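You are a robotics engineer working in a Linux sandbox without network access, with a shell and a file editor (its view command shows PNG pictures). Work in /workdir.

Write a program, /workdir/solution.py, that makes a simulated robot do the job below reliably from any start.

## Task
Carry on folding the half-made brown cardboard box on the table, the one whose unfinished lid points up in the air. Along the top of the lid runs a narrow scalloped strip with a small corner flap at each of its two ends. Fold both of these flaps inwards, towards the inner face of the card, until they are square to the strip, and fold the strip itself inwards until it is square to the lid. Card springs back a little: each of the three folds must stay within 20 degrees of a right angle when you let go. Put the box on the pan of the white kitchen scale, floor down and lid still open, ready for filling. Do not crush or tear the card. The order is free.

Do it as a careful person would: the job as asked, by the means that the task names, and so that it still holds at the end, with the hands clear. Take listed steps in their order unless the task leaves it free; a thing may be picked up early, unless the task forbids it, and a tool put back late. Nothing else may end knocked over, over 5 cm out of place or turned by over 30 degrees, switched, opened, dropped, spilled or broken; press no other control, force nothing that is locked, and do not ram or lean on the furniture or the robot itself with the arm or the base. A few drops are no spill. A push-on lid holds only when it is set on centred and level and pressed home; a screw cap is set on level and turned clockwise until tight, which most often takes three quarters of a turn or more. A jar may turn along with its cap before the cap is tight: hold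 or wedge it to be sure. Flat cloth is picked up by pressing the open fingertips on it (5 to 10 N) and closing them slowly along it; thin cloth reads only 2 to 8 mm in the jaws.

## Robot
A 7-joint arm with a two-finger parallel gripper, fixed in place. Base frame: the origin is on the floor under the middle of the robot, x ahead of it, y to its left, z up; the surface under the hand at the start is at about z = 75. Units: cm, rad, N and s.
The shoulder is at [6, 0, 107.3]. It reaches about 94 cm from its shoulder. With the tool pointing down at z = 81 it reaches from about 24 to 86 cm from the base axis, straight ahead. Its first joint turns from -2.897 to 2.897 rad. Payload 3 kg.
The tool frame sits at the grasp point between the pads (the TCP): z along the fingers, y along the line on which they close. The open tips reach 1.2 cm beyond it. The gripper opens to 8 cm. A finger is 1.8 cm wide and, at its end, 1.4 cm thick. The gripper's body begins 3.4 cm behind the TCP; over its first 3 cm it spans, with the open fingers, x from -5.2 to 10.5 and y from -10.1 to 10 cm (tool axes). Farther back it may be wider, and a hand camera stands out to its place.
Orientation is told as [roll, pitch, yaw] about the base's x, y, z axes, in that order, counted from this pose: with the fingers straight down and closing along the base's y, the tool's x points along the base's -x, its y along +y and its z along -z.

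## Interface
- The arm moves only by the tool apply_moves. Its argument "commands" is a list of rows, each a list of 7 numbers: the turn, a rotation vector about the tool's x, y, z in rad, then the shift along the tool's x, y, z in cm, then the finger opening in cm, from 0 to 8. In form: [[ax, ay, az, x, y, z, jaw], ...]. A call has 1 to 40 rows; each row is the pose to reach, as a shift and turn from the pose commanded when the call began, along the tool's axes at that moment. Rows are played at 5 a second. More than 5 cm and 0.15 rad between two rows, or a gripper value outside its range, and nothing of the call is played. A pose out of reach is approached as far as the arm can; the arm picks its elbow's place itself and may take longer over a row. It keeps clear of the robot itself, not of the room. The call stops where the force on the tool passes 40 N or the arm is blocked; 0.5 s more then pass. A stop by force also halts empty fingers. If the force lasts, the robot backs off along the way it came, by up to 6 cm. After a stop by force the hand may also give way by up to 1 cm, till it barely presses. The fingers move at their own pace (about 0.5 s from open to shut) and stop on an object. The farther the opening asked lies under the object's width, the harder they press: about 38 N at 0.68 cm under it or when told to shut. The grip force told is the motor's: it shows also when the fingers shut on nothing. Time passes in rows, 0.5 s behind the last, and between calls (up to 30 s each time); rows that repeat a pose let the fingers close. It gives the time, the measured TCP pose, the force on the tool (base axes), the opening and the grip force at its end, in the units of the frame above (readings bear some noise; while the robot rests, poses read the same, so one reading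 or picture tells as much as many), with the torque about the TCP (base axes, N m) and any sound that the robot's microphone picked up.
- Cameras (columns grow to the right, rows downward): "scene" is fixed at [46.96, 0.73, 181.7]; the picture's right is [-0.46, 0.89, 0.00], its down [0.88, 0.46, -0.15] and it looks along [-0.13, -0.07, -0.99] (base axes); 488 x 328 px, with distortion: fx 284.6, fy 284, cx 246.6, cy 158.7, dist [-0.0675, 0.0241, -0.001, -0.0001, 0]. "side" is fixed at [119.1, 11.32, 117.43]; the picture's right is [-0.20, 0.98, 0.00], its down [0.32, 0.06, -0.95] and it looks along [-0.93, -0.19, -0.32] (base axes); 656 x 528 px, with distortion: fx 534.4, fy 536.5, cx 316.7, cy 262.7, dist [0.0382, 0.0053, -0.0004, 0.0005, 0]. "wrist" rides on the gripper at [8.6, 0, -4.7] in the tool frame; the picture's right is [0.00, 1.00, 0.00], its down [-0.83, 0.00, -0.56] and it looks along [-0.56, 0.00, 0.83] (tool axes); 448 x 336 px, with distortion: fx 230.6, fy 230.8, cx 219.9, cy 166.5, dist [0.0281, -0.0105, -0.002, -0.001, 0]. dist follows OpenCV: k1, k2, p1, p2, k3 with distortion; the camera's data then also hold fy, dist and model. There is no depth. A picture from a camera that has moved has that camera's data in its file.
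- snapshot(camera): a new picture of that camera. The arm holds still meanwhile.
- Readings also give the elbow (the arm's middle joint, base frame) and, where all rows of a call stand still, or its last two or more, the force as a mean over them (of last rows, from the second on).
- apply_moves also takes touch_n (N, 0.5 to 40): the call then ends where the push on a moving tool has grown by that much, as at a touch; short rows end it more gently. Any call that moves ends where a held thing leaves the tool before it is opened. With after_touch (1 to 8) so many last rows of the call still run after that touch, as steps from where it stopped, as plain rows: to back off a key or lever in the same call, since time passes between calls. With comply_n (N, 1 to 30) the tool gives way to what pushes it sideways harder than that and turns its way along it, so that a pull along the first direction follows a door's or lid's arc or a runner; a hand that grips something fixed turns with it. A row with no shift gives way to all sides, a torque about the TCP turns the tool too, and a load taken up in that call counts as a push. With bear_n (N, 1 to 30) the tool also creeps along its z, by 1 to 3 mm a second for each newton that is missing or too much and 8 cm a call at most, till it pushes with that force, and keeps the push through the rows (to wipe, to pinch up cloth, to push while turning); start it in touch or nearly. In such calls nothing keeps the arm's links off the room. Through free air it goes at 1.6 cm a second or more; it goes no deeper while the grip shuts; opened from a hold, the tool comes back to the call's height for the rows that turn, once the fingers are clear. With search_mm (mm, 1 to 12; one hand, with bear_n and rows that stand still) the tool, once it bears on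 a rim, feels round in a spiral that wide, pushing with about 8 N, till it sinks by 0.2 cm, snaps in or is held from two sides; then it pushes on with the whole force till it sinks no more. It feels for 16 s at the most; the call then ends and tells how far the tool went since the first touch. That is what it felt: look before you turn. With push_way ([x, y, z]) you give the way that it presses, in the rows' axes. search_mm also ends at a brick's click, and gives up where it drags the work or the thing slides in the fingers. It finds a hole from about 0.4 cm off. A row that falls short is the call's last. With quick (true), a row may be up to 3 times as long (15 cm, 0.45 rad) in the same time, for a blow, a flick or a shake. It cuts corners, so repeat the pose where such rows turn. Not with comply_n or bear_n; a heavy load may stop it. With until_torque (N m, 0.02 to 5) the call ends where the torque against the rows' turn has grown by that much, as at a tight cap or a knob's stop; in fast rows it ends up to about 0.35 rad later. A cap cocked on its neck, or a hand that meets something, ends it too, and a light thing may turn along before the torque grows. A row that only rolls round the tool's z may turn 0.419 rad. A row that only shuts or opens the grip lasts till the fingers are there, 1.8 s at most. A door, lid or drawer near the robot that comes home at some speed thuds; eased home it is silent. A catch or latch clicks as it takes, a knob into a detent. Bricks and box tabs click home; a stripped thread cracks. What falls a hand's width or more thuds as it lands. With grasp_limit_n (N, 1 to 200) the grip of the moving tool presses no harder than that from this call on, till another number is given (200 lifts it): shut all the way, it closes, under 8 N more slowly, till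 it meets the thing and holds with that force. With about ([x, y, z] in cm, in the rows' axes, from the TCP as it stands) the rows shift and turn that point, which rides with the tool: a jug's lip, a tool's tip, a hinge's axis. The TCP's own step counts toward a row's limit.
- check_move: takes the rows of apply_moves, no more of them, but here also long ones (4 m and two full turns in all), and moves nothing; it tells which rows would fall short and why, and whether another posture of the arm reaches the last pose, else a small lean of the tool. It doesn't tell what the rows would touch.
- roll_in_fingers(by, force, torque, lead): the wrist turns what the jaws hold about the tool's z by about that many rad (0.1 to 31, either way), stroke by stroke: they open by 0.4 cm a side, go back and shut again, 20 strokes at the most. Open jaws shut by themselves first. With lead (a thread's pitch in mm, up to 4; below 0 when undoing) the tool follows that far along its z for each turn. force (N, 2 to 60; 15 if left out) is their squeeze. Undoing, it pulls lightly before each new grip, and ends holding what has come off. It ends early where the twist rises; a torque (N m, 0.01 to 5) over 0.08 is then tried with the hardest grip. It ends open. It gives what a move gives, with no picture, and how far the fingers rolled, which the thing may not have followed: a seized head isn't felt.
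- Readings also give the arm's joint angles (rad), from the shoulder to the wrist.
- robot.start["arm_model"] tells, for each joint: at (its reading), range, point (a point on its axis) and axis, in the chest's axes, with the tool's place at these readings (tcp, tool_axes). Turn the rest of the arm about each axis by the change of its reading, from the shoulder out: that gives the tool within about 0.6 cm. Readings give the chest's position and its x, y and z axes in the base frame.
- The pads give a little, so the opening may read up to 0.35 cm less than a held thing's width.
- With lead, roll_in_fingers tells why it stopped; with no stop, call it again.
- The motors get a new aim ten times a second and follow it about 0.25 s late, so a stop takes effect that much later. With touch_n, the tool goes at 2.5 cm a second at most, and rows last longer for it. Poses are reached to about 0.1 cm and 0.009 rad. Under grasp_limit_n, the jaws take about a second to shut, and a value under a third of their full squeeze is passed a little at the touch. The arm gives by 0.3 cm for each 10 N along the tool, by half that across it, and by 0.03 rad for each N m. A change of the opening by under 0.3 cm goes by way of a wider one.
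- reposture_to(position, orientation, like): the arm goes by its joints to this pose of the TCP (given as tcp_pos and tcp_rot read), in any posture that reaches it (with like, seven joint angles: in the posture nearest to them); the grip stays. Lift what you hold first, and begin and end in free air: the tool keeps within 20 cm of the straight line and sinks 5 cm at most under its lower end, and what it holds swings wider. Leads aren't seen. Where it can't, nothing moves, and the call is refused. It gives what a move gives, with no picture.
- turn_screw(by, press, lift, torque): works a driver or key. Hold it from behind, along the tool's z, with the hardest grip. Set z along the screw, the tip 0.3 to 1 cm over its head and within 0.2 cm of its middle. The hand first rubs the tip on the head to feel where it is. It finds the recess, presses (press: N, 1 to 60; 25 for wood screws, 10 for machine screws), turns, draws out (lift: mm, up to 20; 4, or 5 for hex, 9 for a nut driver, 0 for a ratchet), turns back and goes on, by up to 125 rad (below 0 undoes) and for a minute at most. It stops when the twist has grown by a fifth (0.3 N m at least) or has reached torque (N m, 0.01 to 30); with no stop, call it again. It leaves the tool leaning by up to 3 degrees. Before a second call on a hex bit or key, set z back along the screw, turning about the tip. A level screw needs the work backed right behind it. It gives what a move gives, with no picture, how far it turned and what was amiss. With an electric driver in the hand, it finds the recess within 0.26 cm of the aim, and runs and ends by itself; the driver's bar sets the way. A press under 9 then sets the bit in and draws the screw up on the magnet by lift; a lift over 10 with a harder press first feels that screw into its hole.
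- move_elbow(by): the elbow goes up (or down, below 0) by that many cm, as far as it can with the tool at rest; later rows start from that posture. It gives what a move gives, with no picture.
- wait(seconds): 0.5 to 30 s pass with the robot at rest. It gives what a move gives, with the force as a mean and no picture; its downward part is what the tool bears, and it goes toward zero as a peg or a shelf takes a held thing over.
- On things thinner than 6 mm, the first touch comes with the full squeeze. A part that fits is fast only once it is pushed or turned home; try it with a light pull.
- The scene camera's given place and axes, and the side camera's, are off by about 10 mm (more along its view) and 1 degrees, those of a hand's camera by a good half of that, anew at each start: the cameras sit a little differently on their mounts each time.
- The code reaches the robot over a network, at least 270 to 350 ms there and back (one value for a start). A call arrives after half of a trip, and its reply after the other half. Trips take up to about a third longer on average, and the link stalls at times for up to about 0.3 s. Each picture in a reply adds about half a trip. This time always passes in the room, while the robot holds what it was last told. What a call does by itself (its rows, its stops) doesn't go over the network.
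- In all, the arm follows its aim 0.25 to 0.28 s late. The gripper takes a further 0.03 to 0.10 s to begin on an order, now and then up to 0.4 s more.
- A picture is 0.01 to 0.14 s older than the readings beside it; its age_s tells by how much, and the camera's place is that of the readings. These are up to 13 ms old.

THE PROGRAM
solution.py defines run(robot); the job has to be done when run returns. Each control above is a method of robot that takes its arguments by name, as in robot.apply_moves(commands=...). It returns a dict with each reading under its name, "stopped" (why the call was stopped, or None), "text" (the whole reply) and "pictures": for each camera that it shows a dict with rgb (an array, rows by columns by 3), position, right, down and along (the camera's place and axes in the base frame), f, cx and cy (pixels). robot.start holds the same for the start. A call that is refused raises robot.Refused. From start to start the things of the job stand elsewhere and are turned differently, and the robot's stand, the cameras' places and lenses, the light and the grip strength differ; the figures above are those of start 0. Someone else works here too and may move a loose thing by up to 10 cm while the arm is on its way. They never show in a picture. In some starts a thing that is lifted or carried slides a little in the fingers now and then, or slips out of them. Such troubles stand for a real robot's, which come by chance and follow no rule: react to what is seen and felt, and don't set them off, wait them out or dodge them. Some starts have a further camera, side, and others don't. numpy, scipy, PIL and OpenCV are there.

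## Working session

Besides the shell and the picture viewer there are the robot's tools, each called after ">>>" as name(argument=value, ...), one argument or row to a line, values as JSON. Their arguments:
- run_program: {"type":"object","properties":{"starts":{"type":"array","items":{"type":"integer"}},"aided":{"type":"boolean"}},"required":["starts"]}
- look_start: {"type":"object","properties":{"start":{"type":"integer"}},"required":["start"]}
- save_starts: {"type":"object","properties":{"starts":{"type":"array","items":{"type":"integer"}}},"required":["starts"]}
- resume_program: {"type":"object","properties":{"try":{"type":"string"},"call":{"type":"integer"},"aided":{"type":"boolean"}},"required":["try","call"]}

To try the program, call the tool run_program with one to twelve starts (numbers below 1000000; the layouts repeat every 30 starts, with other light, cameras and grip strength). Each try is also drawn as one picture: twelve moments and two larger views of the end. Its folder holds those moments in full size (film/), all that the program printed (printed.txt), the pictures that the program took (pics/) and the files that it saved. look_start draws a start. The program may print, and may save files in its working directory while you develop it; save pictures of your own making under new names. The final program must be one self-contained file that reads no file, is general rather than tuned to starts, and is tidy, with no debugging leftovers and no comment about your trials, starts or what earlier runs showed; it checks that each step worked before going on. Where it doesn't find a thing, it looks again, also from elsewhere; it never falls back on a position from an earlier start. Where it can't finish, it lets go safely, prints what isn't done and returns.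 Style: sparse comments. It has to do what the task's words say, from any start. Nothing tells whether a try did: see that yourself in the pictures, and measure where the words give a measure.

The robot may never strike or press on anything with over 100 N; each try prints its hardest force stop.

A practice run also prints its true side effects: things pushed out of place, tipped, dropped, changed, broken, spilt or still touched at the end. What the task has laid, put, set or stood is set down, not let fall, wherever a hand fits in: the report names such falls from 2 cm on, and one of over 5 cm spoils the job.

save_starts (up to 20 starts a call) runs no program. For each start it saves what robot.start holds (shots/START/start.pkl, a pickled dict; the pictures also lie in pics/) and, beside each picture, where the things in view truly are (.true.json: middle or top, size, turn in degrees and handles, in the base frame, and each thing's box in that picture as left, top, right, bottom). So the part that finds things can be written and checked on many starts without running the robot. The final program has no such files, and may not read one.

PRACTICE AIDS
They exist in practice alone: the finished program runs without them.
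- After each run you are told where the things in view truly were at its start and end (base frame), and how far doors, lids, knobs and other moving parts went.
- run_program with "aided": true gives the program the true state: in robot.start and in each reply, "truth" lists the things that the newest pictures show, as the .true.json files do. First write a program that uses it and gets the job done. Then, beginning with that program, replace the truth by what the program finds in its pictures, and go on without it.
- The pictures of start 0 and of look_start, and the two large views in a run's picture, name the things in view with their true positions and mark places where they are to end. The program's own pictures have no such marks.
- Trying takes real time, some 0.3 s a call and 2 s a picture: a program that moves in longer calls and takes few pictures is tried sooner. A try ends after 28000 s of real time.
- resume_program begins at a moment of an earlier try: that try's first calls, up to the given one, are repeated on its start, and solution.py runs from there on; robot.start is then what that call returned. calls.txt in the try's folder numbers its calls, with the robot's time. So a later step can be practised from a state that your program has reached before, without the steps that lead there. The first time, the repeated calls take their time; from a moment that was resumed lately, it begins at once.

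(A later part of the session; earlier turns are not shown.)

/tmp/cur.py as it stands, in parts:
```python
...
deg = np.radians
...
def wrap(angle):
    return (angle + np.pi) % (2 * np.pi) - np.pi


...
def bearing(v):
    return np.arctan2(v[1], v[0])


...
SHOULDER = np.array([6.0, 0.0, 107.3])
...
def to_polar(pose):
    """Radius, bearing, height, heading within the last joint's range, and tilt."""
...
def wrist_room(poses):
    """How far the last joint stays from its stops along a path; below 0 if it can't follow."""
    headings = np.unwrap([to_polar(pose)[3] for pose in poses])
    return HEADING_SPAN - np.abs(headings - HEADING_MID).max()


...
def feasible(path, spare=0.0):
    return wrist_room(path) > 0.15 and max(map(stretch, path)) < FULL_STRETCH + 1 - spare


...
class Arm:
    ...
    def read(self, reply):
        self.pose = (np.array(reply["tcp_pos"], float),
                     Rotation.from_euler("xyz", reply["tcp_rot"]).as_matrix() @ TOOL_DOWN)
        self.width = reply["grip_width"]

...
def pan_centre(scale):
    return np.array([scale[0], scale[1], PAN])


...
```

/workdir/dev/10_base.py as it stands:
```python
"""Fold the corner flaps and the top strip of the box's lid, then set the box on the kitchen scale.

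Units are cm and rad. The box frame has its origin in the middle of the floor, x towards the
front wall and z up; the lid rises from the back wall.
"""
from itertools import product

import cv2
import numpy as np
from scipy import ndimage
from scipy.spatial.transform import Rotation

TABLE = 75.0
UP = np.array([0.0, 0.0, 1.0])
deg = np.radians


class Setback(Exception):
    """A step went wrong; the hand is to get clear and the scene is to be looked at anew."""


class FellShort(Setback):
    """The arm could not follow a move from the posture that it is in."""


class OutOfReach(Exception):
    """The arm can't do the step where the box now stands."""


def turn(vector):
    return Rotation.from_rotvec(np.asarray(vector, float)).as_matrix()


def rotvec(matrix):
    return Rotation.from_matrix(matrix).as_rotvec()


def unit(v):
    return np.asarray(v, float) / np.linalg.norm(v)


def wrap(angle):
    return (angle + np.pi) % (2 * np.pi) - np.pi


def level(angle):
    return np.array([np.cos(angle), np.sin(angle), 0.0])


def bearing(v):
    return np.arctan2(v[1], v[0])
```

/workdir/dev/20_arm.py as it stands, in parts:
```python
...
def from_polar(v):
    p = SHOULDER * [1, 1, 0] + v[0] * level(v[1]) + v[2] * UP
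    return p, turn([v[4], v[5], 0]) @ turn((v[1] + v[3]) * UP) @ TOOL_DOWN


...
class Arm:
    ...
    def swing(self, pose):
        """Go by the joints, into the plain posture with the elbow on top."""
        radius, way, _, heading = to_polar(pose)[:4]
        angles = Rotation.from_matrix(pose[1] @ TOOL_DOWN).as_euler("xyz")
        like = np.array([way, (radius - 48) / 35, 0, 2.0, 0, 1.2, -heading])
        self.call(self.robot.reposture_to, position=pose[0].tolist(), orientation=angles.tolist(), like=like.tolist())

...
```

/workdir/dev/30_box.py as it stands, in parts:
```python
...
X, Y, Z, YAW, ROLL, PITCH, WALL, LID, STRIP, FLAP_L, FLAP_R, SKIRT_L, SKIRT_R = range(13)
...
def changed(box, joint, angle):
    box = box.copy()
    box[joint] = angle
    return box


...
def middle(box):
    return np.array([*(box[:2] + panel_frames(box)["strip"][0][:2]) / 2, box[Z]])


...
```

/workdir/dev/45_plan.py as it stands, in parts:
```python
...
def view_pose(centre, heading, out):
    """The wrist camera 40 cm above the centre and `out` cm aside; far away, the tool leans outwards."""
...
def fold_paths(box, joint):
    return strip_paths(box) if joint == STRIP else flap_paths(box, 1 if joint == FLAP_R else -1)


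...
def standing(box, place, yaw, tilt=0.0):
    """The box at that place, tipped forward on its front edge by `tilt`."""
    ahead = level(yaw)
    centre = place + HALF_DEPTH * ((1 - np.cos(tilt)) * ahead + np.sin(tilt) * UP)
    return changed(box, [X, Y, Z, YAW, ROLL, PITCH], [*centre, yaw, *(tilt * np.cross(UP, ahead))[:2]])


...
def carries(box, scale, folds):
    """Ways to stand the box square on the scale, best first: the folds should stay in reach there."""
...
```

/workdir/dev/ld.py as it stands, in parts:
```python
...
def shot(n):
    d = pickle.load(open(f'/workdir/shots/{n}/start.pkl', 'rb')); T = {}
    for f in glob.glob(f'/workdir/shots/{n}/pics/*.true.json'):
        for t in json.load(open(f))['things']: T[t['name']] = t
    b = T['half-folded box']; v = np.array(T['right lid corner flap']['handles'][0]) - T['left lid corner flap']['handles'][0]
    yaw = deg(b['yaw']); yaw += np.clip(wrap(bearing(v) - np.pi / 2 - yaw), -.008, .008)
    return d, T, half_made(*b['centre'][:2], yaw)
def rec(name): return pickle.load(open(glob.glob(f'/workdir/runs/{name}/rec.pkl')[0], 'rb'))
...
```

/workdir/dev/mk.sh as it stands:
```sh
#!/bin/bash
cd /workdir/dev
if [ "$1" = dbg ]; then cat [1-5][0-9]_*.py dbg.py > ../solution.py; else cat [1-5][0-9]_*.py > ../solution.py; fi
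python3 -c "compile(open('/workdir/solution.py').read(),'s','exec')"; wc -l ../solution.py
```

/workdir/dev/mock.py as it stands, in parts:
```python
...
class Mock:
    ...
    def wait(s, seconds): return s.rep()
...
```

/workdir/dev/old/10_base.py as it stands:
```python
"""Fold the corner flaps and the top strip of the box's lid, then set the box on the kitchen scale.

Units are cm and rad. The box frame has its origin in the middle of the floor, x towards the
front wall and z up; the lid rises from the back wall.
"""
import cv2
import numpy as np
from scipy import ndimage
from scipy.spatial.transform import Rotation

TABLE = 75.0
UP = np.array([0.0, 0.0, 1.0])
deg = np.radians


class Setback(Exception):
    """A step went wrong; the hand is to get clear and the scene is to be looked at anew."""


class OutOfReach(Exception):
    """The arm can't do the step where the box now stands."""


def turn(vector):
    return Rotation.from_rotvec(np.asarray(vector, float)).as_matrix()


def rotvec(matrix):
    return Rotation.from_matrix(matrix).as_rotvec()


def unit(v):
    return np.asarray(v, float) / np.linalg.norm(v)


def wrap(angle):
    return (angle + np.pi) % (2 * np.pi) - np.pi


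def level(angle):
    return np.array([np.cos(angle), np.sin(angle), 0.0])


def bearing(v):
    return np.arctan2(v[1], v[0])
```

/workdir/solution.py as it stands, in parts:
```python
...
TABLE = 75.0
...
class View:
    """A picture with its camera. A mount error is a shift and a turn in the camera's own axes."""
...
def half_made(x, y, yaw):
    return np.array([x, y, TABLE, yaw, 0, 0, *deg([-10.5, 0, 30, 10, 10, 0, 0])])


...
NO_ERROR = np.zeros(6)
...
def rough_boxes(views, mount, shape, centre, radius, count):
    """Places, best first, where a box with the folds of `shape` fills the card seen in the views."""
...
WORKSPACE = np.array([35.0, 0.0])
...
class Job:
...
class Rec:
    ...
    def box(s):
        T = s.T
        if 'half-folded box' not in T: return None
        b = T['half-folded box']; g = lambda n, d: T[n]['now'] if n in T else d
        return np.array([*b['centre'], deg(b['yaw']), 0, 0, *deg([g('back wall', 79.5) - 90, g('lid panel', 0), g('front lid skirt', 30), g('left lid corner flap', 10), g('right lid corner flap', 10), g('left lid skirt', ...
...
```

>>> run_program(
  starts=[216,246],
  aided=true,
)

```text
start 216: the program ran to its end; ended at 259 s after 108 calls; force stops 0; side effects: none; picture: runs/101_start216/film.png
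truly, at the start (base frame, cm): right lid corner flap middle [42.5, 60.6, 95.9], turned to 10.0 degrees (shut 90.0, open 0.0); left lid corner flap middle [49.1, 41.0, 95.9], turned to 10.0 degrees (shut 90.0, open 0.0); front lid skirt middle [45.5, 50.7, 96.0], turned to 30.0 degrees (shut 90.0, open 0.0); half-folded box middle [53.8, 53.5, 75.0], turned 19.0 degrees; kitchen scale pan top [25.0, 74.7, 76.8], turned 0.0 degrees; lid left locking tongue middle [48.5, 40.5, 92.2], turned to -0.0 degrees (shut 11.0, open 0.0); lid right locking tongue middle [41.7, 60.6, 92.2], turned to -0.0 degrees (shut 11.0, open 0.0); lid panel middle [45.8, 50.8, 88.0], turned to -0.0 degrees (shut 90.0, open 0.0); left lid skirt middle [49.3, 40.9, 87.5], turned to -0.0 degrees (shut 90.0, open 0.0); right lid skirt middle [42.6, 60.8, 87.5], turned to -0.0 degrees (shut 90.0, open 0.0); back wall middle [47.5, 51.4, 78.5], turned to 79.5 degrees (shut 90.0, open 0.0); kitchen scale tare button middle [30.5, 64.3, 76.9], slid to -0.0 (shut 0.0, open 0.2)
truly, at the end (base frame, cm): right lid corner flap middle [28.0, 66.1, 93.9], turned to 89.6 degrees (shut 90.0, open 0.0); left lid corner flap middle [28.0, 82.5, 93.9], turned to 89.3 degrees (shut 90.0, open 0.0); front lid skirt middle [28.2, 74.3, 96.1], turned to 80.1 degrees (shut 90.0, open 0.0); half-folded box middle [24.6, 74.3, 76.8], turned 180.0 degrees; kitchen scale pan top [25.0, 74.7, 76.8], turned 0.0 degrees; lid right locking tongue middle [30.5, 63.7, 94.1], turned to 0.0 degrees (shut 11.0, open 0.0); right lid skirt middle [31.0, 63.8, 89.4], turned to 0.1 degrees (shut 90.0, open 0.0); lid panel middle [31.0, 74.3, 89.9], turned to 15.5 degrees (shut 90.0, open 0.0); lid left locking tongue middle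 [30.5, 84.9, 94.1], turned to 0.0 degrees (shut 11.0, open 0.0); front right locking tongue middle [21.1, 66.9, 81.4], turned to 25.0 degrees (shut 25.0, open 0.0); front right corner flap middle [21.5, 66.5, 80.3], turned to 90.0 degrees (shut 90.0, open 0.0); back right locking tongue middle [28.1, 66.3, 81.2], turned to 0.0 degrees (shut 25.0, open 0.0); left lid skirt middle [31.1, 84.8, 89.4], turned to 0.1 degrees (shut 90.0, open 0.0); right wall middle [24.6, 66.3, 80.1], turned to 90.0 degrees (shut 90.0, open 0.0); back right corner flap middle [28.5, 66.6, 80.6], turned to 93.0 degrees (shut 90.0, open 0.0); front wall middle [18.6, 74.3, 80.3], turned to 90.0 degrees (shut 90.0, open 0.0)
truly, parts that move: right lid corner flap turns from 90 (shut) to 0 (open) degrees: 10 at the start, 7.8 to 89.7 on the way, 89.6 at the end; left lid corner flap turns from 90 (shut) to 0 (open) degrees: 10 at the start, 10 to 90.2 on the way, 89.3 at the end; front lid skirt turns from 90 (shut) to 0 (open) degrees: 30 at the start, 30 to 91.2 on the way, 80.1 at the end; lid left locking tongue turns from 11 (shut) to 0 (open) degrees: -0 at the start, -0 to -0 on the way, 0 at the end; lid right locking tongue turns from 11 (shut) to 0 (open) degrees: -0 at the start, -0 to -0 on the way, 0 at the end; lid panel turns from 90 (shut) to 0 (open) degrees: -0 at the start, -0 to 21.1 on the way, 15.5 at the end; left lid skirt turns from 90 (shut) to 0 (open) degrees: -0 at the start, -0 to 0.1 on the way, 0.1 at the end; right lid skirt turns from 90 (shut) to 0 (open) degrees: -0 at the start, -0 to 0.1 on the way, 0.1 at the end
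S 6 -9 -1 29 10 10 err 0.1 1  m 0.81
S 21 -5 4 30 10 11 err 0.1 1  m 0.88
S 27 -5 5 31 11 12 err 0.1 1  m 0.87
S 46 -4 2 30 89 12 err 0.1 2  m 0.87
S 60 -11 11 83 89 8 err 0.1 2  m 0.88
  scale 66 0.1
  pinch 74 0.02
  hover 77 True (13, [78.1, 81.0]) 0.02 45.2
  down 80 81.18 flip -1 None
S 89 -5 12 81 89 8 err 0.2 3  m 0.84
S 108 -9 15 79 89 88 err 0.1 1  m 0.84
Done: the three folds are square and the box stands on the scale.

start 246: the program ran to its end; ended at 258 s after 108 calls; force stops 0; side effects: none; picture: runs/101_start246/film.png
truly, at the start (base frame, cm): right lid corner flap middle [42.5, 60.6, 95.9], turned to 10.0 degrees (shut 90.0, open 0.0); left lid corner flap middle [49.1, 41.0, 95.9], turned to 10.0 degrees (shut 90.0, open 0.0); front lid skirt middle [45.5, 50.7, 96.0], turned to 30.0 degrees (shut 90.0, open 0.0); half-folded box middle [53.8, 53.5, 75.0], turned 19.0 degrees; kitchen scale pan top [25.0, 74.7, 76.8], turned 0.0 degrees; lid left locking tongue middle [48.5, 40.5, 92.2], turned to -0.0 degrees (shut 11.0, open 0.0); left lid skirt middle [49.3, 40.9, 87.5], turned to -0.0 degrees (shut 90.0, open 0.0); lid panel middle [45.8, 50.8, 88.0], turned to -0.0 degrees (shut 90.0, open 0.0)
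truly, at the end (base frame, cm): right lid corner flap middle [26.9, 66.3, 93.7], turned to 90.5 degrees (shut 90.0, open 0.0); left lid corner flap middle [26.9, 82.7, 93.7], turned to 88.8 degrees (shut 90.0, open 0.0); front lid skirt middle [26.9, 74.5, 95.8], turned to 82.7 degrees (shut 90.0, open 0.0); half-folded box middle [24.5, 74.5, 76.8], turned 180.0 degrees; kitchen scale pan top [25.0, 74.7, 76.8], turned 0.0 degrees; lid right locking tongue middle [29.3, 63.8, 94.1], turned to 0.0 degrees (shut 11.0, open 0.0); right lid skirt middle [30.1, 64.0, 89.4], turned to 0.2 degrees (shut 90.0, open 0.0); lid panel middle [30.0, 74.5, 89.9], turned to 14.2 degrees (shut 90.0, open 0.0); lid left locking tongue middle [29.3, 85.1, 94.1], turned to 0.0 degrees (shut 11.0, open 0.0); front right locking tongue middle [21.0, 67.0, 81.4], turned to 25.0 degrees (shut 25.0, open 0.0); left lid skirt middle [30.1, 85.0, 89.4], turned to 0.2 degrees (shut 90.0, open 0.0); front right corner flap middle [21.4, 66.7, 80.3], turned to 90.0 degrees (shut 90.0, open 0.0); back right locking tongue middle [28.0, 66.5, 81.2], turned to 0.0 degrees (shut 25.0, open 0.0); right wall middle [24.5, 66.5, 80.1], turned to 90.0 degrees (shut 90.0, open 0.0); front wall middle [18.5, 74.5, 80.3], turned to 90.0 degrees (shut 90.0, open 0.0); back right corner flap middle [28.1, 66.8, 80.4], turned to 93.0 degrees (shut 90.0, open 0.0)
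truly, parts that move: right lid corner flap turns from 90 (shut) to 0 (open) degrees: 10 at the start, 7 to 90.5 on the way, 90.5 at the end; left lid corner flap turns from 90 (shut) to 0 (open) degrees: 10 at the start, 10 to 88.8 on the way, 88.8 at the end; front lid skirt turns from 90 (shut) to 0 (open) degrees: 30 at the start, 28.4 to 91.2 on the way, 82.7 at the end; lid left locking tongue turns from 11 (shut) to 0 (open) degrees: -0 at the start, -0 to -0 on the way, 0 at the end; left lid skirt turns from 90 (shut) to 0 (open) degrees: -0 at the start, -0 to 0.2 on the way, 0.2 at the end; lid panel turns from 90 (shut) to 0 (open) degrees: -0 at the start, -0 to 23.5 on the way, 14.2 at the end; right lid skirt turns from 90 (shut) to 0 (open) degrees: -0 at the start, -0 to 0.2 on the way, 0.2 at the end; back wall turns from 90 (shut) to 0 (open) degrees: 79.5 at the start, 76.6 to 87.5 on the way, 85.5 at the end
S 6 -9 -1 29 10 10 err 0.1 1  m 0.78
S 21 -4 2 29 10 11 err 0.1 1  m 0.87
S 27 -4 3 29 10 12 err 0.1 1  m 0.87
S 46 -6 5 28 88 11 err 0.0 1  m 0.85
S 60 -12 15 84 88 7 err 0.1 3  m 0.88
  scale 66 0.1
  hover 77 True (13, [78.1, 80.9]) 0.05 29.6
  down 80 81.25 flip -1 None
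S 89 -4 15 81 88 7 err 0.2 3  m 0.81
S 108 -5 14 82 88 90 err 0.1 1  m 0.86
Done: the three folds are square and the box stands on the scale.
```

View /workdir/runs/101_start246/film.png

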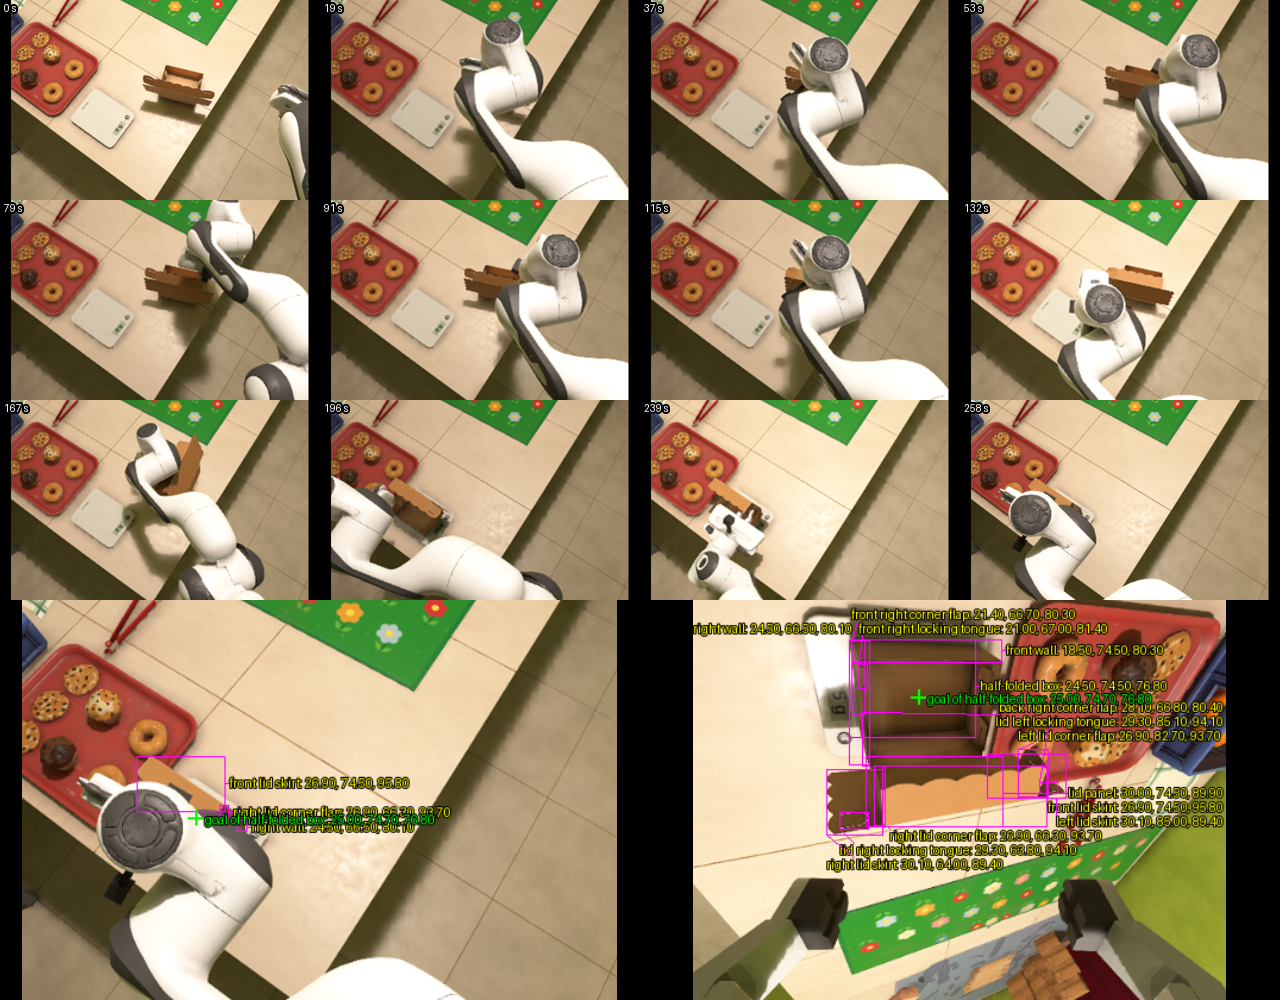

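```bash
cd /workdir/dev; cat > t_10.py <<'E'
exec(open('ld.py').read())
for n in range(30):
    d,T,b0=shot(n)
    p=T.get('kitchen scale pan'); sc=np.array([*p['top'][:2],deg(p['yaw']-90)])
    line=f"{n} rs {np.linalg.norm(sc[:2]-SHOULDER[:2]):.0f}"
    for j in (FLAP_R,FLAP_L):
        b=changed(changed(b0,[WALL,LID,STRIP,FLAP_L,FLAP_R],deg([-12,16,83,90,90])),j,deg(10))
        c=next(c for c in carries(b,sc,{STRIP,j}) if feasible(c.path))
        g=standing(b,pan_centre(sc),c.arrival[YAW]); q=fold_paths(g,j)[0]
        line+=f" | face {np.degrees(wrap(g[YAW]-bearing(g[:3]-SHOULDER))):.0f} {feasible(q)} st {max(map(stretch,q)):.0f} room {wrist_room(q):.1f}"
    print(line)
E
python3 t_10.py
```

```text
0 rs 60 | face 80 True st 52 room 0.8 | face 170 True st 45 room 0.6
1 rs 69 | face 82 True st 59 room 0.8 | face 172 True st 53 room 0.5
2 rs 70 | face 78 True st 62 room 0.9 | face 168 True st 55 room 0.6
3 rs 62 | face 81 True st 53 room 0.8 | face 171 True st 47 room 0.5
4 rs 68 | face 74 True st 62 room 1.0 | face 164 True st 54 room 0.7
5 rs 67 | face 78 True st 59 room 0.9 | face 168 True st 52 room 0.6
6 rs 77 | face 104 True st 60 room 0.3 | face -166 False st 58 room 0.1
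7 rs 68 | face 82 True st 59 room 0.8 | face 172 True st 53 room 0.5
8 rs 67 | face 98 True st 52 room 0.5 | face -172 True st 50 room 0.3
9 rs 66 | face 78 True st 59 room 0.9 | face 168 True st 51 room 0.6
10 rs 56 | face 70 True st 53 room 1.0 | face 70 True st 69 room 1.9
11 rs 63 | face 82 True st 54 room 0.8 | face 172 True st 47 room 0.5
12 rs 56 | face 70 True st 53 room 1.0 | face 70 True st 69 room 1.9
13 rs 56 | face 70 True st 53 room 1.0 | face 70 True st 69 room 1.9
14 rs 64 | face 77 True st 57 room 0.9 | face 167 True st 49 room 0.6
15 rs 70 | face 74 True st 64 room 1.0 | face 164 True st 56 room 0.6
16 rs 74 | face 76 True st 67 room 0.9 | face 166 True st 59 room 0.6
17 rs 56 | face 81 True st 49 room 0.8 | face 171 True st 41 room 0.6
18 rs 66 | face 78 True st 59 room 0.9 | face 168 True st 51 room 0.6
19 rs 62 | face 81 True st 54 room 0.8 | face 171 True st 47 room 0.5
20 rs 75 | face 74 True st 68 room 1.0 | face 164 True st 60 room 0.6
21 rs 61 | face 76 True st 54 room 0.9 | face 166 True st 46 room 0.6
22 rs 56 | face 75 True st 51 room 0.9 | face 75 True st 68 room 2.0
23 rs 64 | face 82 True st 55 room 0.8 | face 172 True st 49 room 0.5
24 rs 70 | face 72 True st 65 room 1.0 | face -108 False st 52 room -0.9
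25 rs 75 | face 72 True st 70 room 1.0 | face 162 True st 61 room 0.7
26 rs 69 | face 78 True st 61 room 0.9 | face 168 True st 54 room 0.6
27 rs 53 | face 74 True st 48 room 0.9 | face 164 True st 39 room 0.7
28 rs 60 | face 76 True st 53 room 0.9 | face 166 True st 45 room 0.6
29 rs 73 | face 79 True st 64 room 0.8 | face 169 True st 58 room 0.6
```

```bash
cd /workdir/dev; cat > force.py <<'E'
_ff = Job.fold_flap
def _forced(j, joint):
    if joint == FORCED and j.box[Z] < TABLE + 0.6: raise OutOfReach
    return _ff(j, joint)
Job.fold_flap = _forced
E
./mk.sh dbg; echo "FORCED = FLAP_L" >> ../solution.py; cat force.py >> ../solution.py
```

```text
1279 ../solution.py
```

>>> run_program(
  starts=[8,10,20,27],
  aided=true,
)

```text
start 8: the program ran to its end; ended at 230 s after 98 calls; force stops 0; side effects: none; picture: runs/102_start8/film.png
truly, at the start (base frame, cm): right lid corner flap middle [47.5, 29.4, 95.9], turned to 10.0 degrees (shut 90.0, open 0.0); left lid corner flap middle [68.2, 29.5, 95.9], turned to 10.0 degrees (shut 90.0, open 0.0); front lid skirt middle [57.8, 29.1, 96.0], turned to 30.0 degrees (shut 90.0, open 0.0); half-folded box middle [57.8, 37.9, 75.0], turned 90.0 degrees; kitchen scale pan top [15.0, 66.8, 76.8], turned 0.0 degrees; kitchen scale tare button middle [20.5, 56.4, 76.9], slid to -0.0 (shut 0.0, open 0.2); kitchen scale middle [15.0, 65.0, 75.9], turned 0.0 degrees; lid right locking tongue middle [47.2, 28.7, 92.2], turned to -0.0 degrees (shut 11.0, open 0.0); right lid skirt middle [47.3, 29.6, 87.5], turned to -0.0 degrees (shut 90.0, open 0.0)
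truly, at the end (base frame, cm): right lid corner flap middle [23.1, 68.5, 93.5], turned to 90.3 degrees (shut 90.0, open 0.0); left lid corner flap middle [4.6, 68.4, 95.3], turned to 10.7 degrees (shut 90.0, open 0.0); front lid skirt middle [14.9, 68.4, 95.7], turned to 80.7 degrees (shut 90.0, open 0.0); half-folded box middle [14.9, 66.8, 76.8], turned -90.0 degrees; kitchen scale pan top [15.0, 66.8, 76.8], turned 0.0 degrees; lid left locking tongue middle [4.3, 71.0, 94.0], turned to 0.0 degrees (shut 11.0, open 0.0); lid panel middle [14.9, 71.9, 89.8], turned to 15.8 degrees (shut 90.0, open 0.0); left lid skirt middle [4.4, 72.0, 89.4], turned to 0.2 degrees (shut 90.0, open 0.0); lid right locking tongue middle [25.6, 71.0, 94.0], turned to 0.0 degrees (shut 11.0, open 0.0); right lid skirt middle [25.5, 72.0, 89.4], turned to 0.2 degrees (shut 90.0, open 0.0); front left locking tongue middle [7.5, 63.3, 81.4], turned to 25.0 degrees (shut 25.0, open 0.0); front left corner flap middle [7.1, 63.7, 80.3], turned to 90.0 degrees (shut 90.0, open 0.0); back left locking tongue middle [6.9, 70.3, 81.2], turned to 0.0 degrees (shut 25.0, open 0.0); left wall middle [6.9, 66.8, 80.1], turned to 90.0 degrees (shut 90.0, open 0.0); front wall middle [14.9, 60.8, 80.3], turned to 90.0 degrees (shut 90.0, open 0.0); back left corner flap middle [7.2, 70.3, 80.3], turned to 93.0 degrees (shut 90.0, open 0.0)
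truly, parts that move: right lid corner flap turns from 90 (shut) to 0 (open) degrees: 10 at the start, 10 to 90.3 on the way, 90.3 at the end; left lid corner flap turns from 90 (shut) to 0 (open) degrees: 10 at the start, 10 to 10.7 on the way, 10.7 at the end; front lid skirt turns from 90 (shut) to 0 (open) degrees: 30 at the start, 28.1 to 91.2 on the way, 80.7 at the end; kitchen scale tare button slides from 0 (shut) to 2 (open) mm: -0 at the start, -0 to -0 on the way, -0 at the end; lid right locking tongue turns from 11 (shut) to 0 (open) degrees: -0 at the start, -0 to -0 on the way, 0 at the end; right lid skirt turns from 90 (shut) to 0 (open) degrees: -0 at the start, -0 to 0.2 on the way, 0.2 at the end; lid panel turns from 90 (shut) to 0 (open) degrees: -0 at the start, -0 to 24.1 on the way, 15.8 at the end; lid left locking tongue turns from 11 (shut) to 0 (open) degrees: -0 at the start, -0 to -0 on the way, 0 at the end
S 6 -9 -2 31 10 10 err 0.1 1  m 0.82
S 21 -5 3 30 11 10 err 0.1 1  m 0.79
S 40 -6 3 30 10 90 err 0.2 1  m 0.81
S 46 -6 3 30 10 90 err 0.2 2  m 0.86
S 60 -11 15 83 7 89 err 0.2 3  m 0.82
  scale 67 0.0
  hover 79 True (13, [78.4, 81.2]) 0.04 40.1
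  down 82 80.94 flip -1 None
S 91 -4 15 81 8 87 err 0.1 3  m 0.75
S 98 -4 15 80 9 86 err 0.1 4  m 0.79
Not done: folding the left corner flap square.

start 10: the program ran to its end; ended at 79 s after 120 calls; force stops 0; side effects: none; picture: runs/102_start10/film.png
truly, at the start (base frame, cm): right lid corner flap middle [20.7, 23.2, 95.9], turned to 10.0 degrees (shut 90.0, open 0.0); left lid corner flap middle [38.8, 13.1, 95.9], turned to 10.0 degrees (shut 90.0, open 0.0); front lid skirt middle [29.6, 17.8, 96.0], turned to 30.0 degrees (shut 90.0, open 0.0); half-folded box middle [33.9, 25.5, 75.0], turned 61.0 degrees; kitchen scale pan top [29.9, 51.1, 76.8], turned -45.0 degrees; lid left locking tongue middle [38.7, 12.3, 92.2], turned to -0.0 degrees (shut 11.0, open 0.0); lid panel middle [29.8, 18.2, 88.0], turned to -0.0 degrees (shut 90.0, open 0.0); left lid skirt middle [39.0, 13.2, 87.5], turned to -0.0 degrees (shut 90.0, open 0.0); lid right locking tongue middle [20.1, 22.7, 92.2], turned to -0.0 degrees (shut 11.0, open 0.0); right lid skirt middle [20.6, 23.4, 87.5], turned to -0.0 degrees (shut 90.0, open 0.0); front left locking tongue middle [42.1, 25.0, 79.6], turned to 25.0 degrees (shut 25.0, open 0.0); front left corner flap middle [42.2, 24.4, 78.5], turned to 90.0 degrees (shut 90.0, open 0.0); back left corner flap middle [38.7, 18.3, 78.8], turned to 93.0 degrees (shut 90.0, open 0.0); left wall middle [40.9, 21.6, 78.3], turned to 90.0 degrees (shut 90.0, open 0.0); front wall middle [36.8, 30.8, 78.5], turned to 90.0 degrees (shut 90.0, open 0.0); back wall middle [30.7, 19.7, 78.5], turned to 79.5 degrees (shut 90.0, open 0.0)
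truly, at the end (base frame, cm): right lid corner flap middle [20.7, 23.2, 95.9], turned to 10.0 degrees (shut 90.0, open 0.0); left lid corner flap middle [38.8, 13.1, 95.9], turned to 10.0 degrees (shut 90.0, open 0.0); front lid skirt middle [29.6, 17.8, 96.0], turned to 30.0 degrees (shut 90.0, open 0.0); half-folded box middle [33.9, 25.5, 75.0], turned 61.0 degrees; kitchen scale pan top [29.9, 51.1, 76.8], turned -45.0 degrees; lid right locking tongue middle [20.1, 22.7, 92.2], turned to -0.0 degrees (shut 11.0, open 0.0); lid panel middle [29.8, 18.2, 88.0], turned to -0.0 degrees (shut 90.0, open 0.0); right lid skirt middle [20.6, 23.4, 87.5], turned to -0.0 degrees (shut 90.0, open 0.0); lid left locking tongue middle [38.7, 12.3, 92.2], turned to -0.0 degrees (shut 11.0, open 0.0); left lid skirt middle [39.0, 13.2, 87.5], turned to -0.0 degrees (shut 90.0, open 0.0); back right locking tongue middle [25.2, 26.3, 79.4], turned to -0.0 degrees (shut 25.0, open 0.0); back right corner flap middle [25.2, 25.8, 78.8], turned to 93.0 degrees (shut 90.0, open 0.0); back wall middle [30.7, 19.7, 78.5], turned to 79.5 degrees (shut 90.0, open 0.0); right wall middle [26.9, 29.4, 78.3], turned to 90.0 degrees (shut 90.0, open 0.0); front right corner flap middle [28.5, 32.0, 78.5], turned to 90.0 degrees (shut 90.0, open 0.0); front wall middle [36.8, 30.8, 78.5], turned to 90.0 degrees (shut 90.0, open 0.0)
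truly, parts that move: right lid corner flap turns from 90 (shut) to 0 (open) degrees: 10 at the start, 10 to 10 on the way, 10 at the end; left lid corner flap turns from 90 (shut) to 0 (open) degrees: 10 at the start, 10 to 10 on the way, 10 at the end; front lid skirt turns from 90 (shut) to 0 (open) degrees: 30 at the start, 30 to 30 on the way, 30 at the end; lid left locking tongue turns from 11 (shut) to 0 (open) degrees: -0 at the start, -0 to -0 on the way, -0 at the end; lid panel turns from 90 (shut) to 0 (open) degrees: -0 at the start, -0 to -0 on the way, -0 at the end; left lid skirt turns from 90 (shut) to 0 (open) degrees: -0 at the start, -0 to -0 on the way, -0 at the end; lid right locking tongue turns from 11 (shut) to 0 (open) degrees: -0 at the start, -0 to -0 on the way, -0 at the end; right lid skirt turns from 90 (shut) to 0 (open) degrees: -0 at the start, -0 to -0 on the way, -0 at the end
(it found no way there; nothing moved).
Looking again, as a call was refused (it found no way there; nothing moved).
Looking again, as a call was refused (it found no way there; nothing moved).
Looking again, as a call was refused (it found no way there; nothing moved).
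Looking again, as a call was refused (it found no way there; nothing moved).
Looking again, as a call was refused (it found no way there; nothing moved).
Looking again, as a call was refused (it found no way there; nothing moved).
Looking again, as a call was refused (it found no way there; nothing moved).
Looking again, as a call was refused (it found no way there; nothing moved).
Looking again, as a call was refused (it found no way there; nothing moved).
Looking again, as a call was refused (it found no way there; nothing moved).
Looking again, as a call was refused (it found no way there; nothing moved).
Looking again, as a call was refused (it found no way there; nothing moved).
Looking again, as a call was refused (it found no way there; nothing moved).
Looking again, as a call was refused (it found no way there; nothing moved).
Looking again, as a call was refused (it found no way there; nothing moved).
Looking again, as a call was refused (it found no way there; nothing moved).
Looking again, as a call was refused (it found no way there; nothing moved).
Looking again, as a call was refused (it found no way there; nothing moved).
Looking again, as a call was refused (it found no way there; nothing moved).
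Looking again, as a call was refused (it found no way there; nothing moved).
Looking again, as a call was refused (it found no way there; nothing moved).
Looking again, as a call was refused (it found no way there; nothing moved).
Looking again, as a call was refused (it found no way there; nothing moved).
Looking again, as a call was refused (it found no way there; nothing moved).
Looking again, as a call was refused (it found no way there; nothing moved).
Looking again, as a call was refused (it found no way there; nothing moved).
Looking again, as a call was refused (it found no way there; nothing moved).
Looking again, as a call was refused (it found no way there; nothing moved).
Looking again, as a call was refused (it found no way there; nothing moved).
Not done: raising the lid, which has fallen back.
Not done: folding the right corner flap square.
Not done: folding the left corner flap square.
Not done: folding the strip square.
Not done: putting the box on the scale's pan.

start 20: the program ran to its end; ended at 297 s after 123 calls; force stops 0; side effects: none; picture: runs/102_start20/film.png
truly, at the start (base frame, cm): right lid corner flap middle [45.2, 31.2, 95.9], turned to 10.0 degrees (shut 90.0, open 0.0); left lid corner flap middle [55.7, 13.4, 95.9], turned to 10.0 degrees (shut 90.0, open 0.0); front lid skirt middle [50.1, 22.1, 96.0], turned to 30.0 degrees (shut 90.0, open 0.0); half-folded box middle [57.7, 26.6, 75.0], turned 30.0 degrees; kitchen scale pan top [41.8, 65.4, 76.8], turned -45.0 degrees; lid right locking tongue middle [44.4, 31.1, 92.2], turned to -0.0 degrees (shut 11.0, open 0.0); lid left locking tongue middle [55.2, 12.8, 92.2], turned to -0.0 degrees (shut 11.0, open 0.0); lid panel middle [50.5,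 22.3, 88.0], turned to -0.0 degrees (shut 90.0, open 0.0); right lid skirt middle [45.2, 31.5, 87.5], turned to -0.0 degrees (shut 90.0, open 0.0); left lid skirt middle [55.9, 13.3, 87.5], turned to -0.0 degrees (shut 90.0, open 0.0); back wall middle [52.0, 23.2, 78.5], turned to 79.5 degrees (shut 90.0, open 0.0); back right corner flap middle [50.4, 31.2, 78.8], turned to 93.0 degrees (shut 90.0, open 0.0); back left locking tongue middle [58.7, 17.9, 79.4], turned to 0.0 degrees (shut 25.0, open 0.0); back left corner flap middle [58.2, 17.9, 78.8], turned to 93.0 degrees (shut 90.0, open 0.0)
truly, at the end (base frame, cm): right lid corner flap middle [49.3, 62.4, 93.8], turned to 89.6 degrees (shut 90.0, open 0.0); left lid corner flap middle [37.0, 73.3, 93.8], turned to 90.3 degrees (shut 90.0, open 0.0); front lid skirt middle [43.2, 67.9, 95.9], turned to 83.9 degrees (shut 90.0, open 0.0); half-folded box middle [40.5, 64.8, 76.8], turned -131.0 degrees; kitchen scale pan top [41.8, 65.4, 76.8], turned -45.0 degrees; lid left locking tongue middle [36.7, 76.6, 94.1], turned to 0.0 degrees (shut 11.0, open 0.0); lid panel middle [45.0, 69.9, 89.8], turned to 17.5 degrees (shut 90.0, open 0.0); lid right locking tongue middle [52.7, 62.6, 94.1], turned to 0.0 degrees (shut 11.0, open 0.0); left lid skirt middle [37.1, 76.9, 89.3], turned to 0.1 degrees (shut 90.0, open 0.0); right lid skirt middle [52.9, 63.0, 89.3], turned to 0.1 degrees (shut 90.0, open 0.0); front left locking tongue middle [32.6, 67.1, 81.4], turned to 25.0 degrees (shut 25.0, open 0.0); front wall middle [36.5, 60.3, 80.3], turned to 90.0 degrees (shut 90.0, open 0.0); front left corner flap middle [32.6, 67.7, 80.3], turned to 90.0 degrees (shut 90.0, open 0.0); front right locking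 tongue middle [43.8, 57.3, 81.4], turned to 25.0 degrees (shut 25.0, open 0.0); back left locking tongue middle [36.8, 72.7, 81.2], turned to 0.0 degrees (shut 25.0, open 0.0); left wall middle [34.5, 70.1, 80.1], turned to 90.0 degrees (shut 90.0, open 0.0)
truly, parts that move: right lid corner flap turns from 90 (shut) to 0 (open) degrees: 10 at the start, 10 to 90.4 on the way, 89.6 at the end; left lid corner flap turns from 90 (shut) to 0 (open) degrees: 10 at the start, 8.9 to 90.3 on the way, 90.3 at the end; front lid skirt turns from 90 (shut) to 0 (open) degrees: 30 at the start, 28.8 to 91.1 on the way, 83.9 at the end; lid right locking tongue turns from 11 (shut) to 0 (open) degrees: -0 at the start, -0 to -0 on the way, 0 at the end; lid left locking tongue turns from 11 (shut) to 0 (open) degrees: -0 at the start, -0 to -0 on the way, 0 at the end; lid panel turns from 90 (shut) to 0 (open) degrees: -0 at the start, -0 to 24 on the way, 17.5 at the end; right lid skirt turns from 90 (shut) to 0 (open) degrees: -0 at the start, -0 to 0.2 on the way, 0.1 at the end; left lid skirt turns from 90 (shut) to 0 (open) degrees: -0 at the start, -0 to 0.2 on the way, 0.1 at the end
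S 6 -10 -1 30 10 10 err 0.1 0  m 0.82
S 21 -5 2 29 10 10 err 0.2 1  m 0.85
S 40 -5 2 29 9 90 err 0.1 1  m 0.86
S 46 -5 2 29 10 90 err 0.1 1  m 0.84
S 60 -12 16 84 8 89 err 0.1 2  m 0.86
  scale 66 0.2
  hover 78 True (13, [78.0, 81.0]) 0.07 42.5
  down 81 81.48 flip -1 None
S 90 -4 15 80 9 89 err 0.1 2  m 0.84
  # stopped 101 t 247.2 stopped in row 3: the arm was blocked; the commanded pose is now the measured one w 2.93
Looking again, as a move was stopped (stopped in row 3: the arm was blocked; the commanded pose is now the measured one).
S 109 -9 8 74 89 89 err 0.2 1  m 0.84
S 123 -12 17 84 90 88 err 0.1 1  m 0.88
Done: the three folds are square and the box stands on the scale.

start 27: the program ran to its end; ended at 246 s after 109 calls; force stops 0; side effects: none; picture: runs/102_start27/film.png
truly, at the start (base frame, cm): right lid corner flap middle [49.5, 2.4, 95.9], turned to 10.0 degrees (shut 90.0, open 0.0); left lid corner flap middle [58.1, 21.2, 95.9], turned to 10.0 degrees (shut 90.0, open 0.0); front lid skirt middle [54.1, 11.6, 96.0], turned to 30.0 degrees (shut 90.0, open 0.0); half-folded box middle [46.1, 15.3, 75.0], turned 156.0 degrees; kitchen scale pan top [32.1, 46.2, 76.8], turned -45.0 degrees; lid right locking tongue middle [50.0, 1.8, 92.2], turned to -0.0 degrees (shut 11.0, open 0.0); lid panel middle [53.7, 11.8, 88.0], turned to -0.0 degrees (shut 90.0, open 0.0); lid left locking tongue middle [58.9, 21.1, 92.2], turned to -0.0 degrees (shut 11.0, open 0.0); right lid skirt middle [49.3, 2.2, 87.5], turned to -0.0 degrees (shut 90.0, open 0.0); left lid skirt middle [58.0, 21.4, 87.5], turned to -0.0 degrees (shut 90.0, open 0.0); back right locking tongue middle [46.0, 6.5, 79.4], turned to -0.0 degrees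 (shut 25.0, open 0.0); back right corner flap middle [46.5, 6.6, 78.8], turned to 93.0 degrees (shut 90.0, open 0.0); front right locking tongue middle [39.8, 9.9, 79.6], turned to 25.0 degrees (shut 25.0, open 0.0); right wall middle [42.8, 8.0, 78.3], turned to 90.0 degrees (shut 90.0, open 0.0); back wall middle [52.1, 12.5, 78.5], turned to 79.5 degrees (shut 90.0, open 0.0); front right corner flap middle [40.1, 9.4, 78.5], turned to 90.0 degrees (shut 90.0, open 0.0)
truly, at the end (base frame, cm): right lid corner flap middle [38.9, 41.6, 93.7], turned to 89.4 degrees (shut 90.0, open 0.0); left lid corner flap middle [27.2, 53.2, 93.7], turned to 90.0 degrees (shut 90.0, open 0.0); front lid skirt middle [33.1, 47.4, 95.9], turned to 79.4 degrees (shut 90.0, open 0.0); half-folded box middle [31.3, 45.6, 76.8], turned -135.0 degrees; kitchen scale pan top [32.1, 46.2, 76.8], turned -45.0 degrees; lid left locking tongue middle [27.3, 56.7, 94.0], turned to 0.0 degrees (shut 11.0, open 0.0); lid panel middle [35.4, 49.7, 89.8], turned to 18.1 degrees (shut 90.0, open 0.0); lid right locking tongue middle [42.4, 41.7, 94.0], turned to 0.0 degrees (shut 11.0, open 0.0); left lid skirt middle [28.0, 57.2, 89.4], turned to 0.1 degrees (shut 90.0, open 0.0); right lid skirt middle [42.9, 42.4, 89.4], turned to 0.2 degrees (shut 90.0, open 0.0); front left locking tongue middle [23.5, 48.4, 81.4], turned to 25.0 degrees (shut 25.0, open 0.0); back left locking tongue middle [28.1, 53.7, 81.2], turned to 0.0 degrees (shut 25.0, open 0.0); back left corner flap middle [28.5, 53.7, 80.5], turned to 93.0 degrees (shut 90.0, open 0.0); front left corner flap middle [23.6, 49.0, 80.3], turned to 90.0 degrees (shut 90.0, open 0.0); left wall middle [25.6, 51.3, 80.1], turned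 to 90.0 degrees (shut 90.0, open 0.0); front wall middle [27.1, 41.4, 80.3], turned to 90.0 degrees (shut 90.0, open 0.0)
truly, parts that move: right lid corner flap turns from 90 (shut) to 0 (open) degrees: 10 at the start, 9.4 to 89.7 on the way, 89.4 at the end; left lid corner flap turns from 90 (shut) to 0 (open) degrees: 10 at the start, 7.8 to 90 on the way, 90 at the end; front lid skirt turns from 90 (shut) to 0 (open) degrees: 30 at the start, 30 to 91.3 on the way, 79.4 at the end; lid right locking tongue turns from 11 (shut) to 0 (open) degrees: -0 at the start, -0 to -0 on the way, 0 at the end; lid panel turns from 90 (shut) to 0 (open) degrees: -0 at the start, -0 to 22.4 on the way, 18.1 at the end; lid left locking tongue turns from 11 (shut) to 0 (open) degrees: -0 at the start, -0 to -0 on the way, 0 at the end; right lid skirt turns from 90 (shut) to 0 (open) degrees: -0 at the start, -0 to 0.2 on the way, 0.2 at the end; left lid skirt turns from 90 (shut) to 0 (open) degrees: -0 at the start, -0 to 0.1 on the way, 0.1 at the end
S 6 -11 0 30 9 10 err 0.0 1  m 0.86
S 21 -5 4 30 10 9 err 0.1 1  m 0.84
S 40 -5 3 30 10 88 err 0.1 1  m 0.86
S 46 -5 4 30 10 88 err 0.1 2  m 0.85
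S 60 -12 15 83 8 88 err 0.1 3  m 0.86
  scale 67 0.2
  hover 78 True (13, [78.2, 81.1]) 0.05 28.0
  down 81 81.25 flip 1 None
S 90 -2 14 79 8 88 err 0.1 3  m 0.86
S 109 -8 18 78 89 89 err 0.1 1  m 0.88
Done: the three folds are square and the box stands on the scale.
```

```bash
cd /workdir/runs/102_start10; head -12 calls.txt | cut -c1-200; head -3 printed.txt; cd ../../dev; cat > t_11.py <<'E'
exec(open('ld.py').read())
R=rec('102_start10')
s=R['start']; print(s['tcp_pos'],s['tcp_rot'],s['joint angles'] if 'joint angles' in s else list(s))
for e in R['log'][:5]:
    print(e['n'],e['tag'],e['cam'],to_polar(e['pose']))
d,T,b=shot(10)
for h in (-1.2,.8,2.8): print(to_polar(view_pose(middle(b),h,14)), view_pose(middle(b),h,14)[0])
m=s['arm_model']; print(m['range'])
E
python3 t_11.py; grep -l "found no way" ../runs/*/printed.txt | head -20
```

```text
1 1.9 s reposture_to
2 2.2 s snapshot
3 3.9 s reposture_to
4 4.1 s snapshot
5 5.8 s reposture_to
6 6.1 s snapshot
7 7.8 s reposture_to
8 8.1 s snapshot
9 9.8 s reposture_to
10 10.0 s snapshot
11 11.7 s reposture_to
12 12.0 s snapshot
Looking again, as a call was refused (it found no way there; nothing moved).
Looking again, as a call was refused (it found no way there; nothing moved).
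Looking again, as a call was refused (it found no way there; nothing moved).
[40.52, 24.33, 120.72] [0.0, 0.0, 0.0] [0.55, -0.435, 0.052, 2.166, 0.023, 1.41, 0.593]
2 look_round<survey<f wrist [ 31.22   0.87 110.29  -1.36   0.    -0.  ]
5 look_round<survey<f wrist [ 31.24   0.87 110.31  -1.36   0.    -0.  ]
8 look_round<survey<f wrist [ 31.24   0.87 110.31  -1.36   0.    -0.  ]
11 look_round<survey<f wrist [ 31.24   0.87 110.31  -1.36   0.    -0.  ]
14 look_round<survey<f wrist [ 31.24   0.87 110.31  -1.36   0.    -0.  ]
[ 31.77   0.85 110.3   -1.36   0.    -0.  ] [ 26.87  23.95 110.3 ]
[ 29.81   0.56 110.3    0.93   0.    -0.  ] [ 31.19  15.95 110.3 ]
[ 38.45   0.65 110.3    2.85   0.    -0.  ] [ 36.66  23.21 110.3 ]
[[-2.86234, 2.86234], [-1.72788, 1.72788], [-2.86234, 2.86234], [0.10472, 3.03687], [-2.86234, 2.86234], [-0.57596, 3.12414], [-3.64774, 2.07694]]
../runs/099_start126/printed.txt
../runs/100_start246/printed.txt
../runs/102_start10/printed.txt
```

```bash
cd /workdir/dev; python3 - <<'E'
exec(open('ld.py').read())
R=rec('102_start10'); e=R['log'][0]
s=R['start']
v=View(s['pictures']['scene'])
shape=half_made(0,0,0)
g=max(rough_boxes([v],NO_ERROR,shape,WORKSPACE,90,8),key=lambda p:p[1])[0]
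print(g[:4]); 
for h in (-1.2,.8,2.8): print(list(to_polar(view_pose(middle(g),h,14)).round(4)))
E
cat 10_base.py 20_arm.py > /tmp/x.py; cat > expR.py <<'E'

def run(robot):
    arm = Arm(robot); home = arm.pose
    print(robot.start['joint angles'])
    for r, way, h in [(29.3, .57, .93), (29.8, .56, .93), (28.8, .57, .93), (28, .57, .93), (27, .57, .93), (26, .57, .93), (31, .57, .93), (29.3, .57, 0), (29.3, .57, 1.8), (26, .57, 0), (26, 0, 3)]:
        try:
            arm.swing(from_polar([r, way, 110.3, h, 0, 0])); print(r, way, h, 'ok', robot.wait(seconds=.5)['joint angles'])
            arm.swing(home)
        except Setback as e: print(r, way, h, e)
E
cat /tmp/x.py expR.py > ../solution.py
```

```text
[33.25 25.5  75.    1.05]
[np.float64(31.2478), np.float64(0.8718), np.float64(110.3), np.float64(-1.3618), np.float64(0.0), np.float64(-0.0)]
[np.float64(29.2916), np.float64(0.5774), np.float64(110.3), np.float64(0.9326), np.float64(0.0), np.float64(-0.0)]
[np.float64(37.9277), np.float64(0.6623), np.float64(110.3), np.float64(2.8477), np.float64(0.0), np.float64(-0.0)]
```

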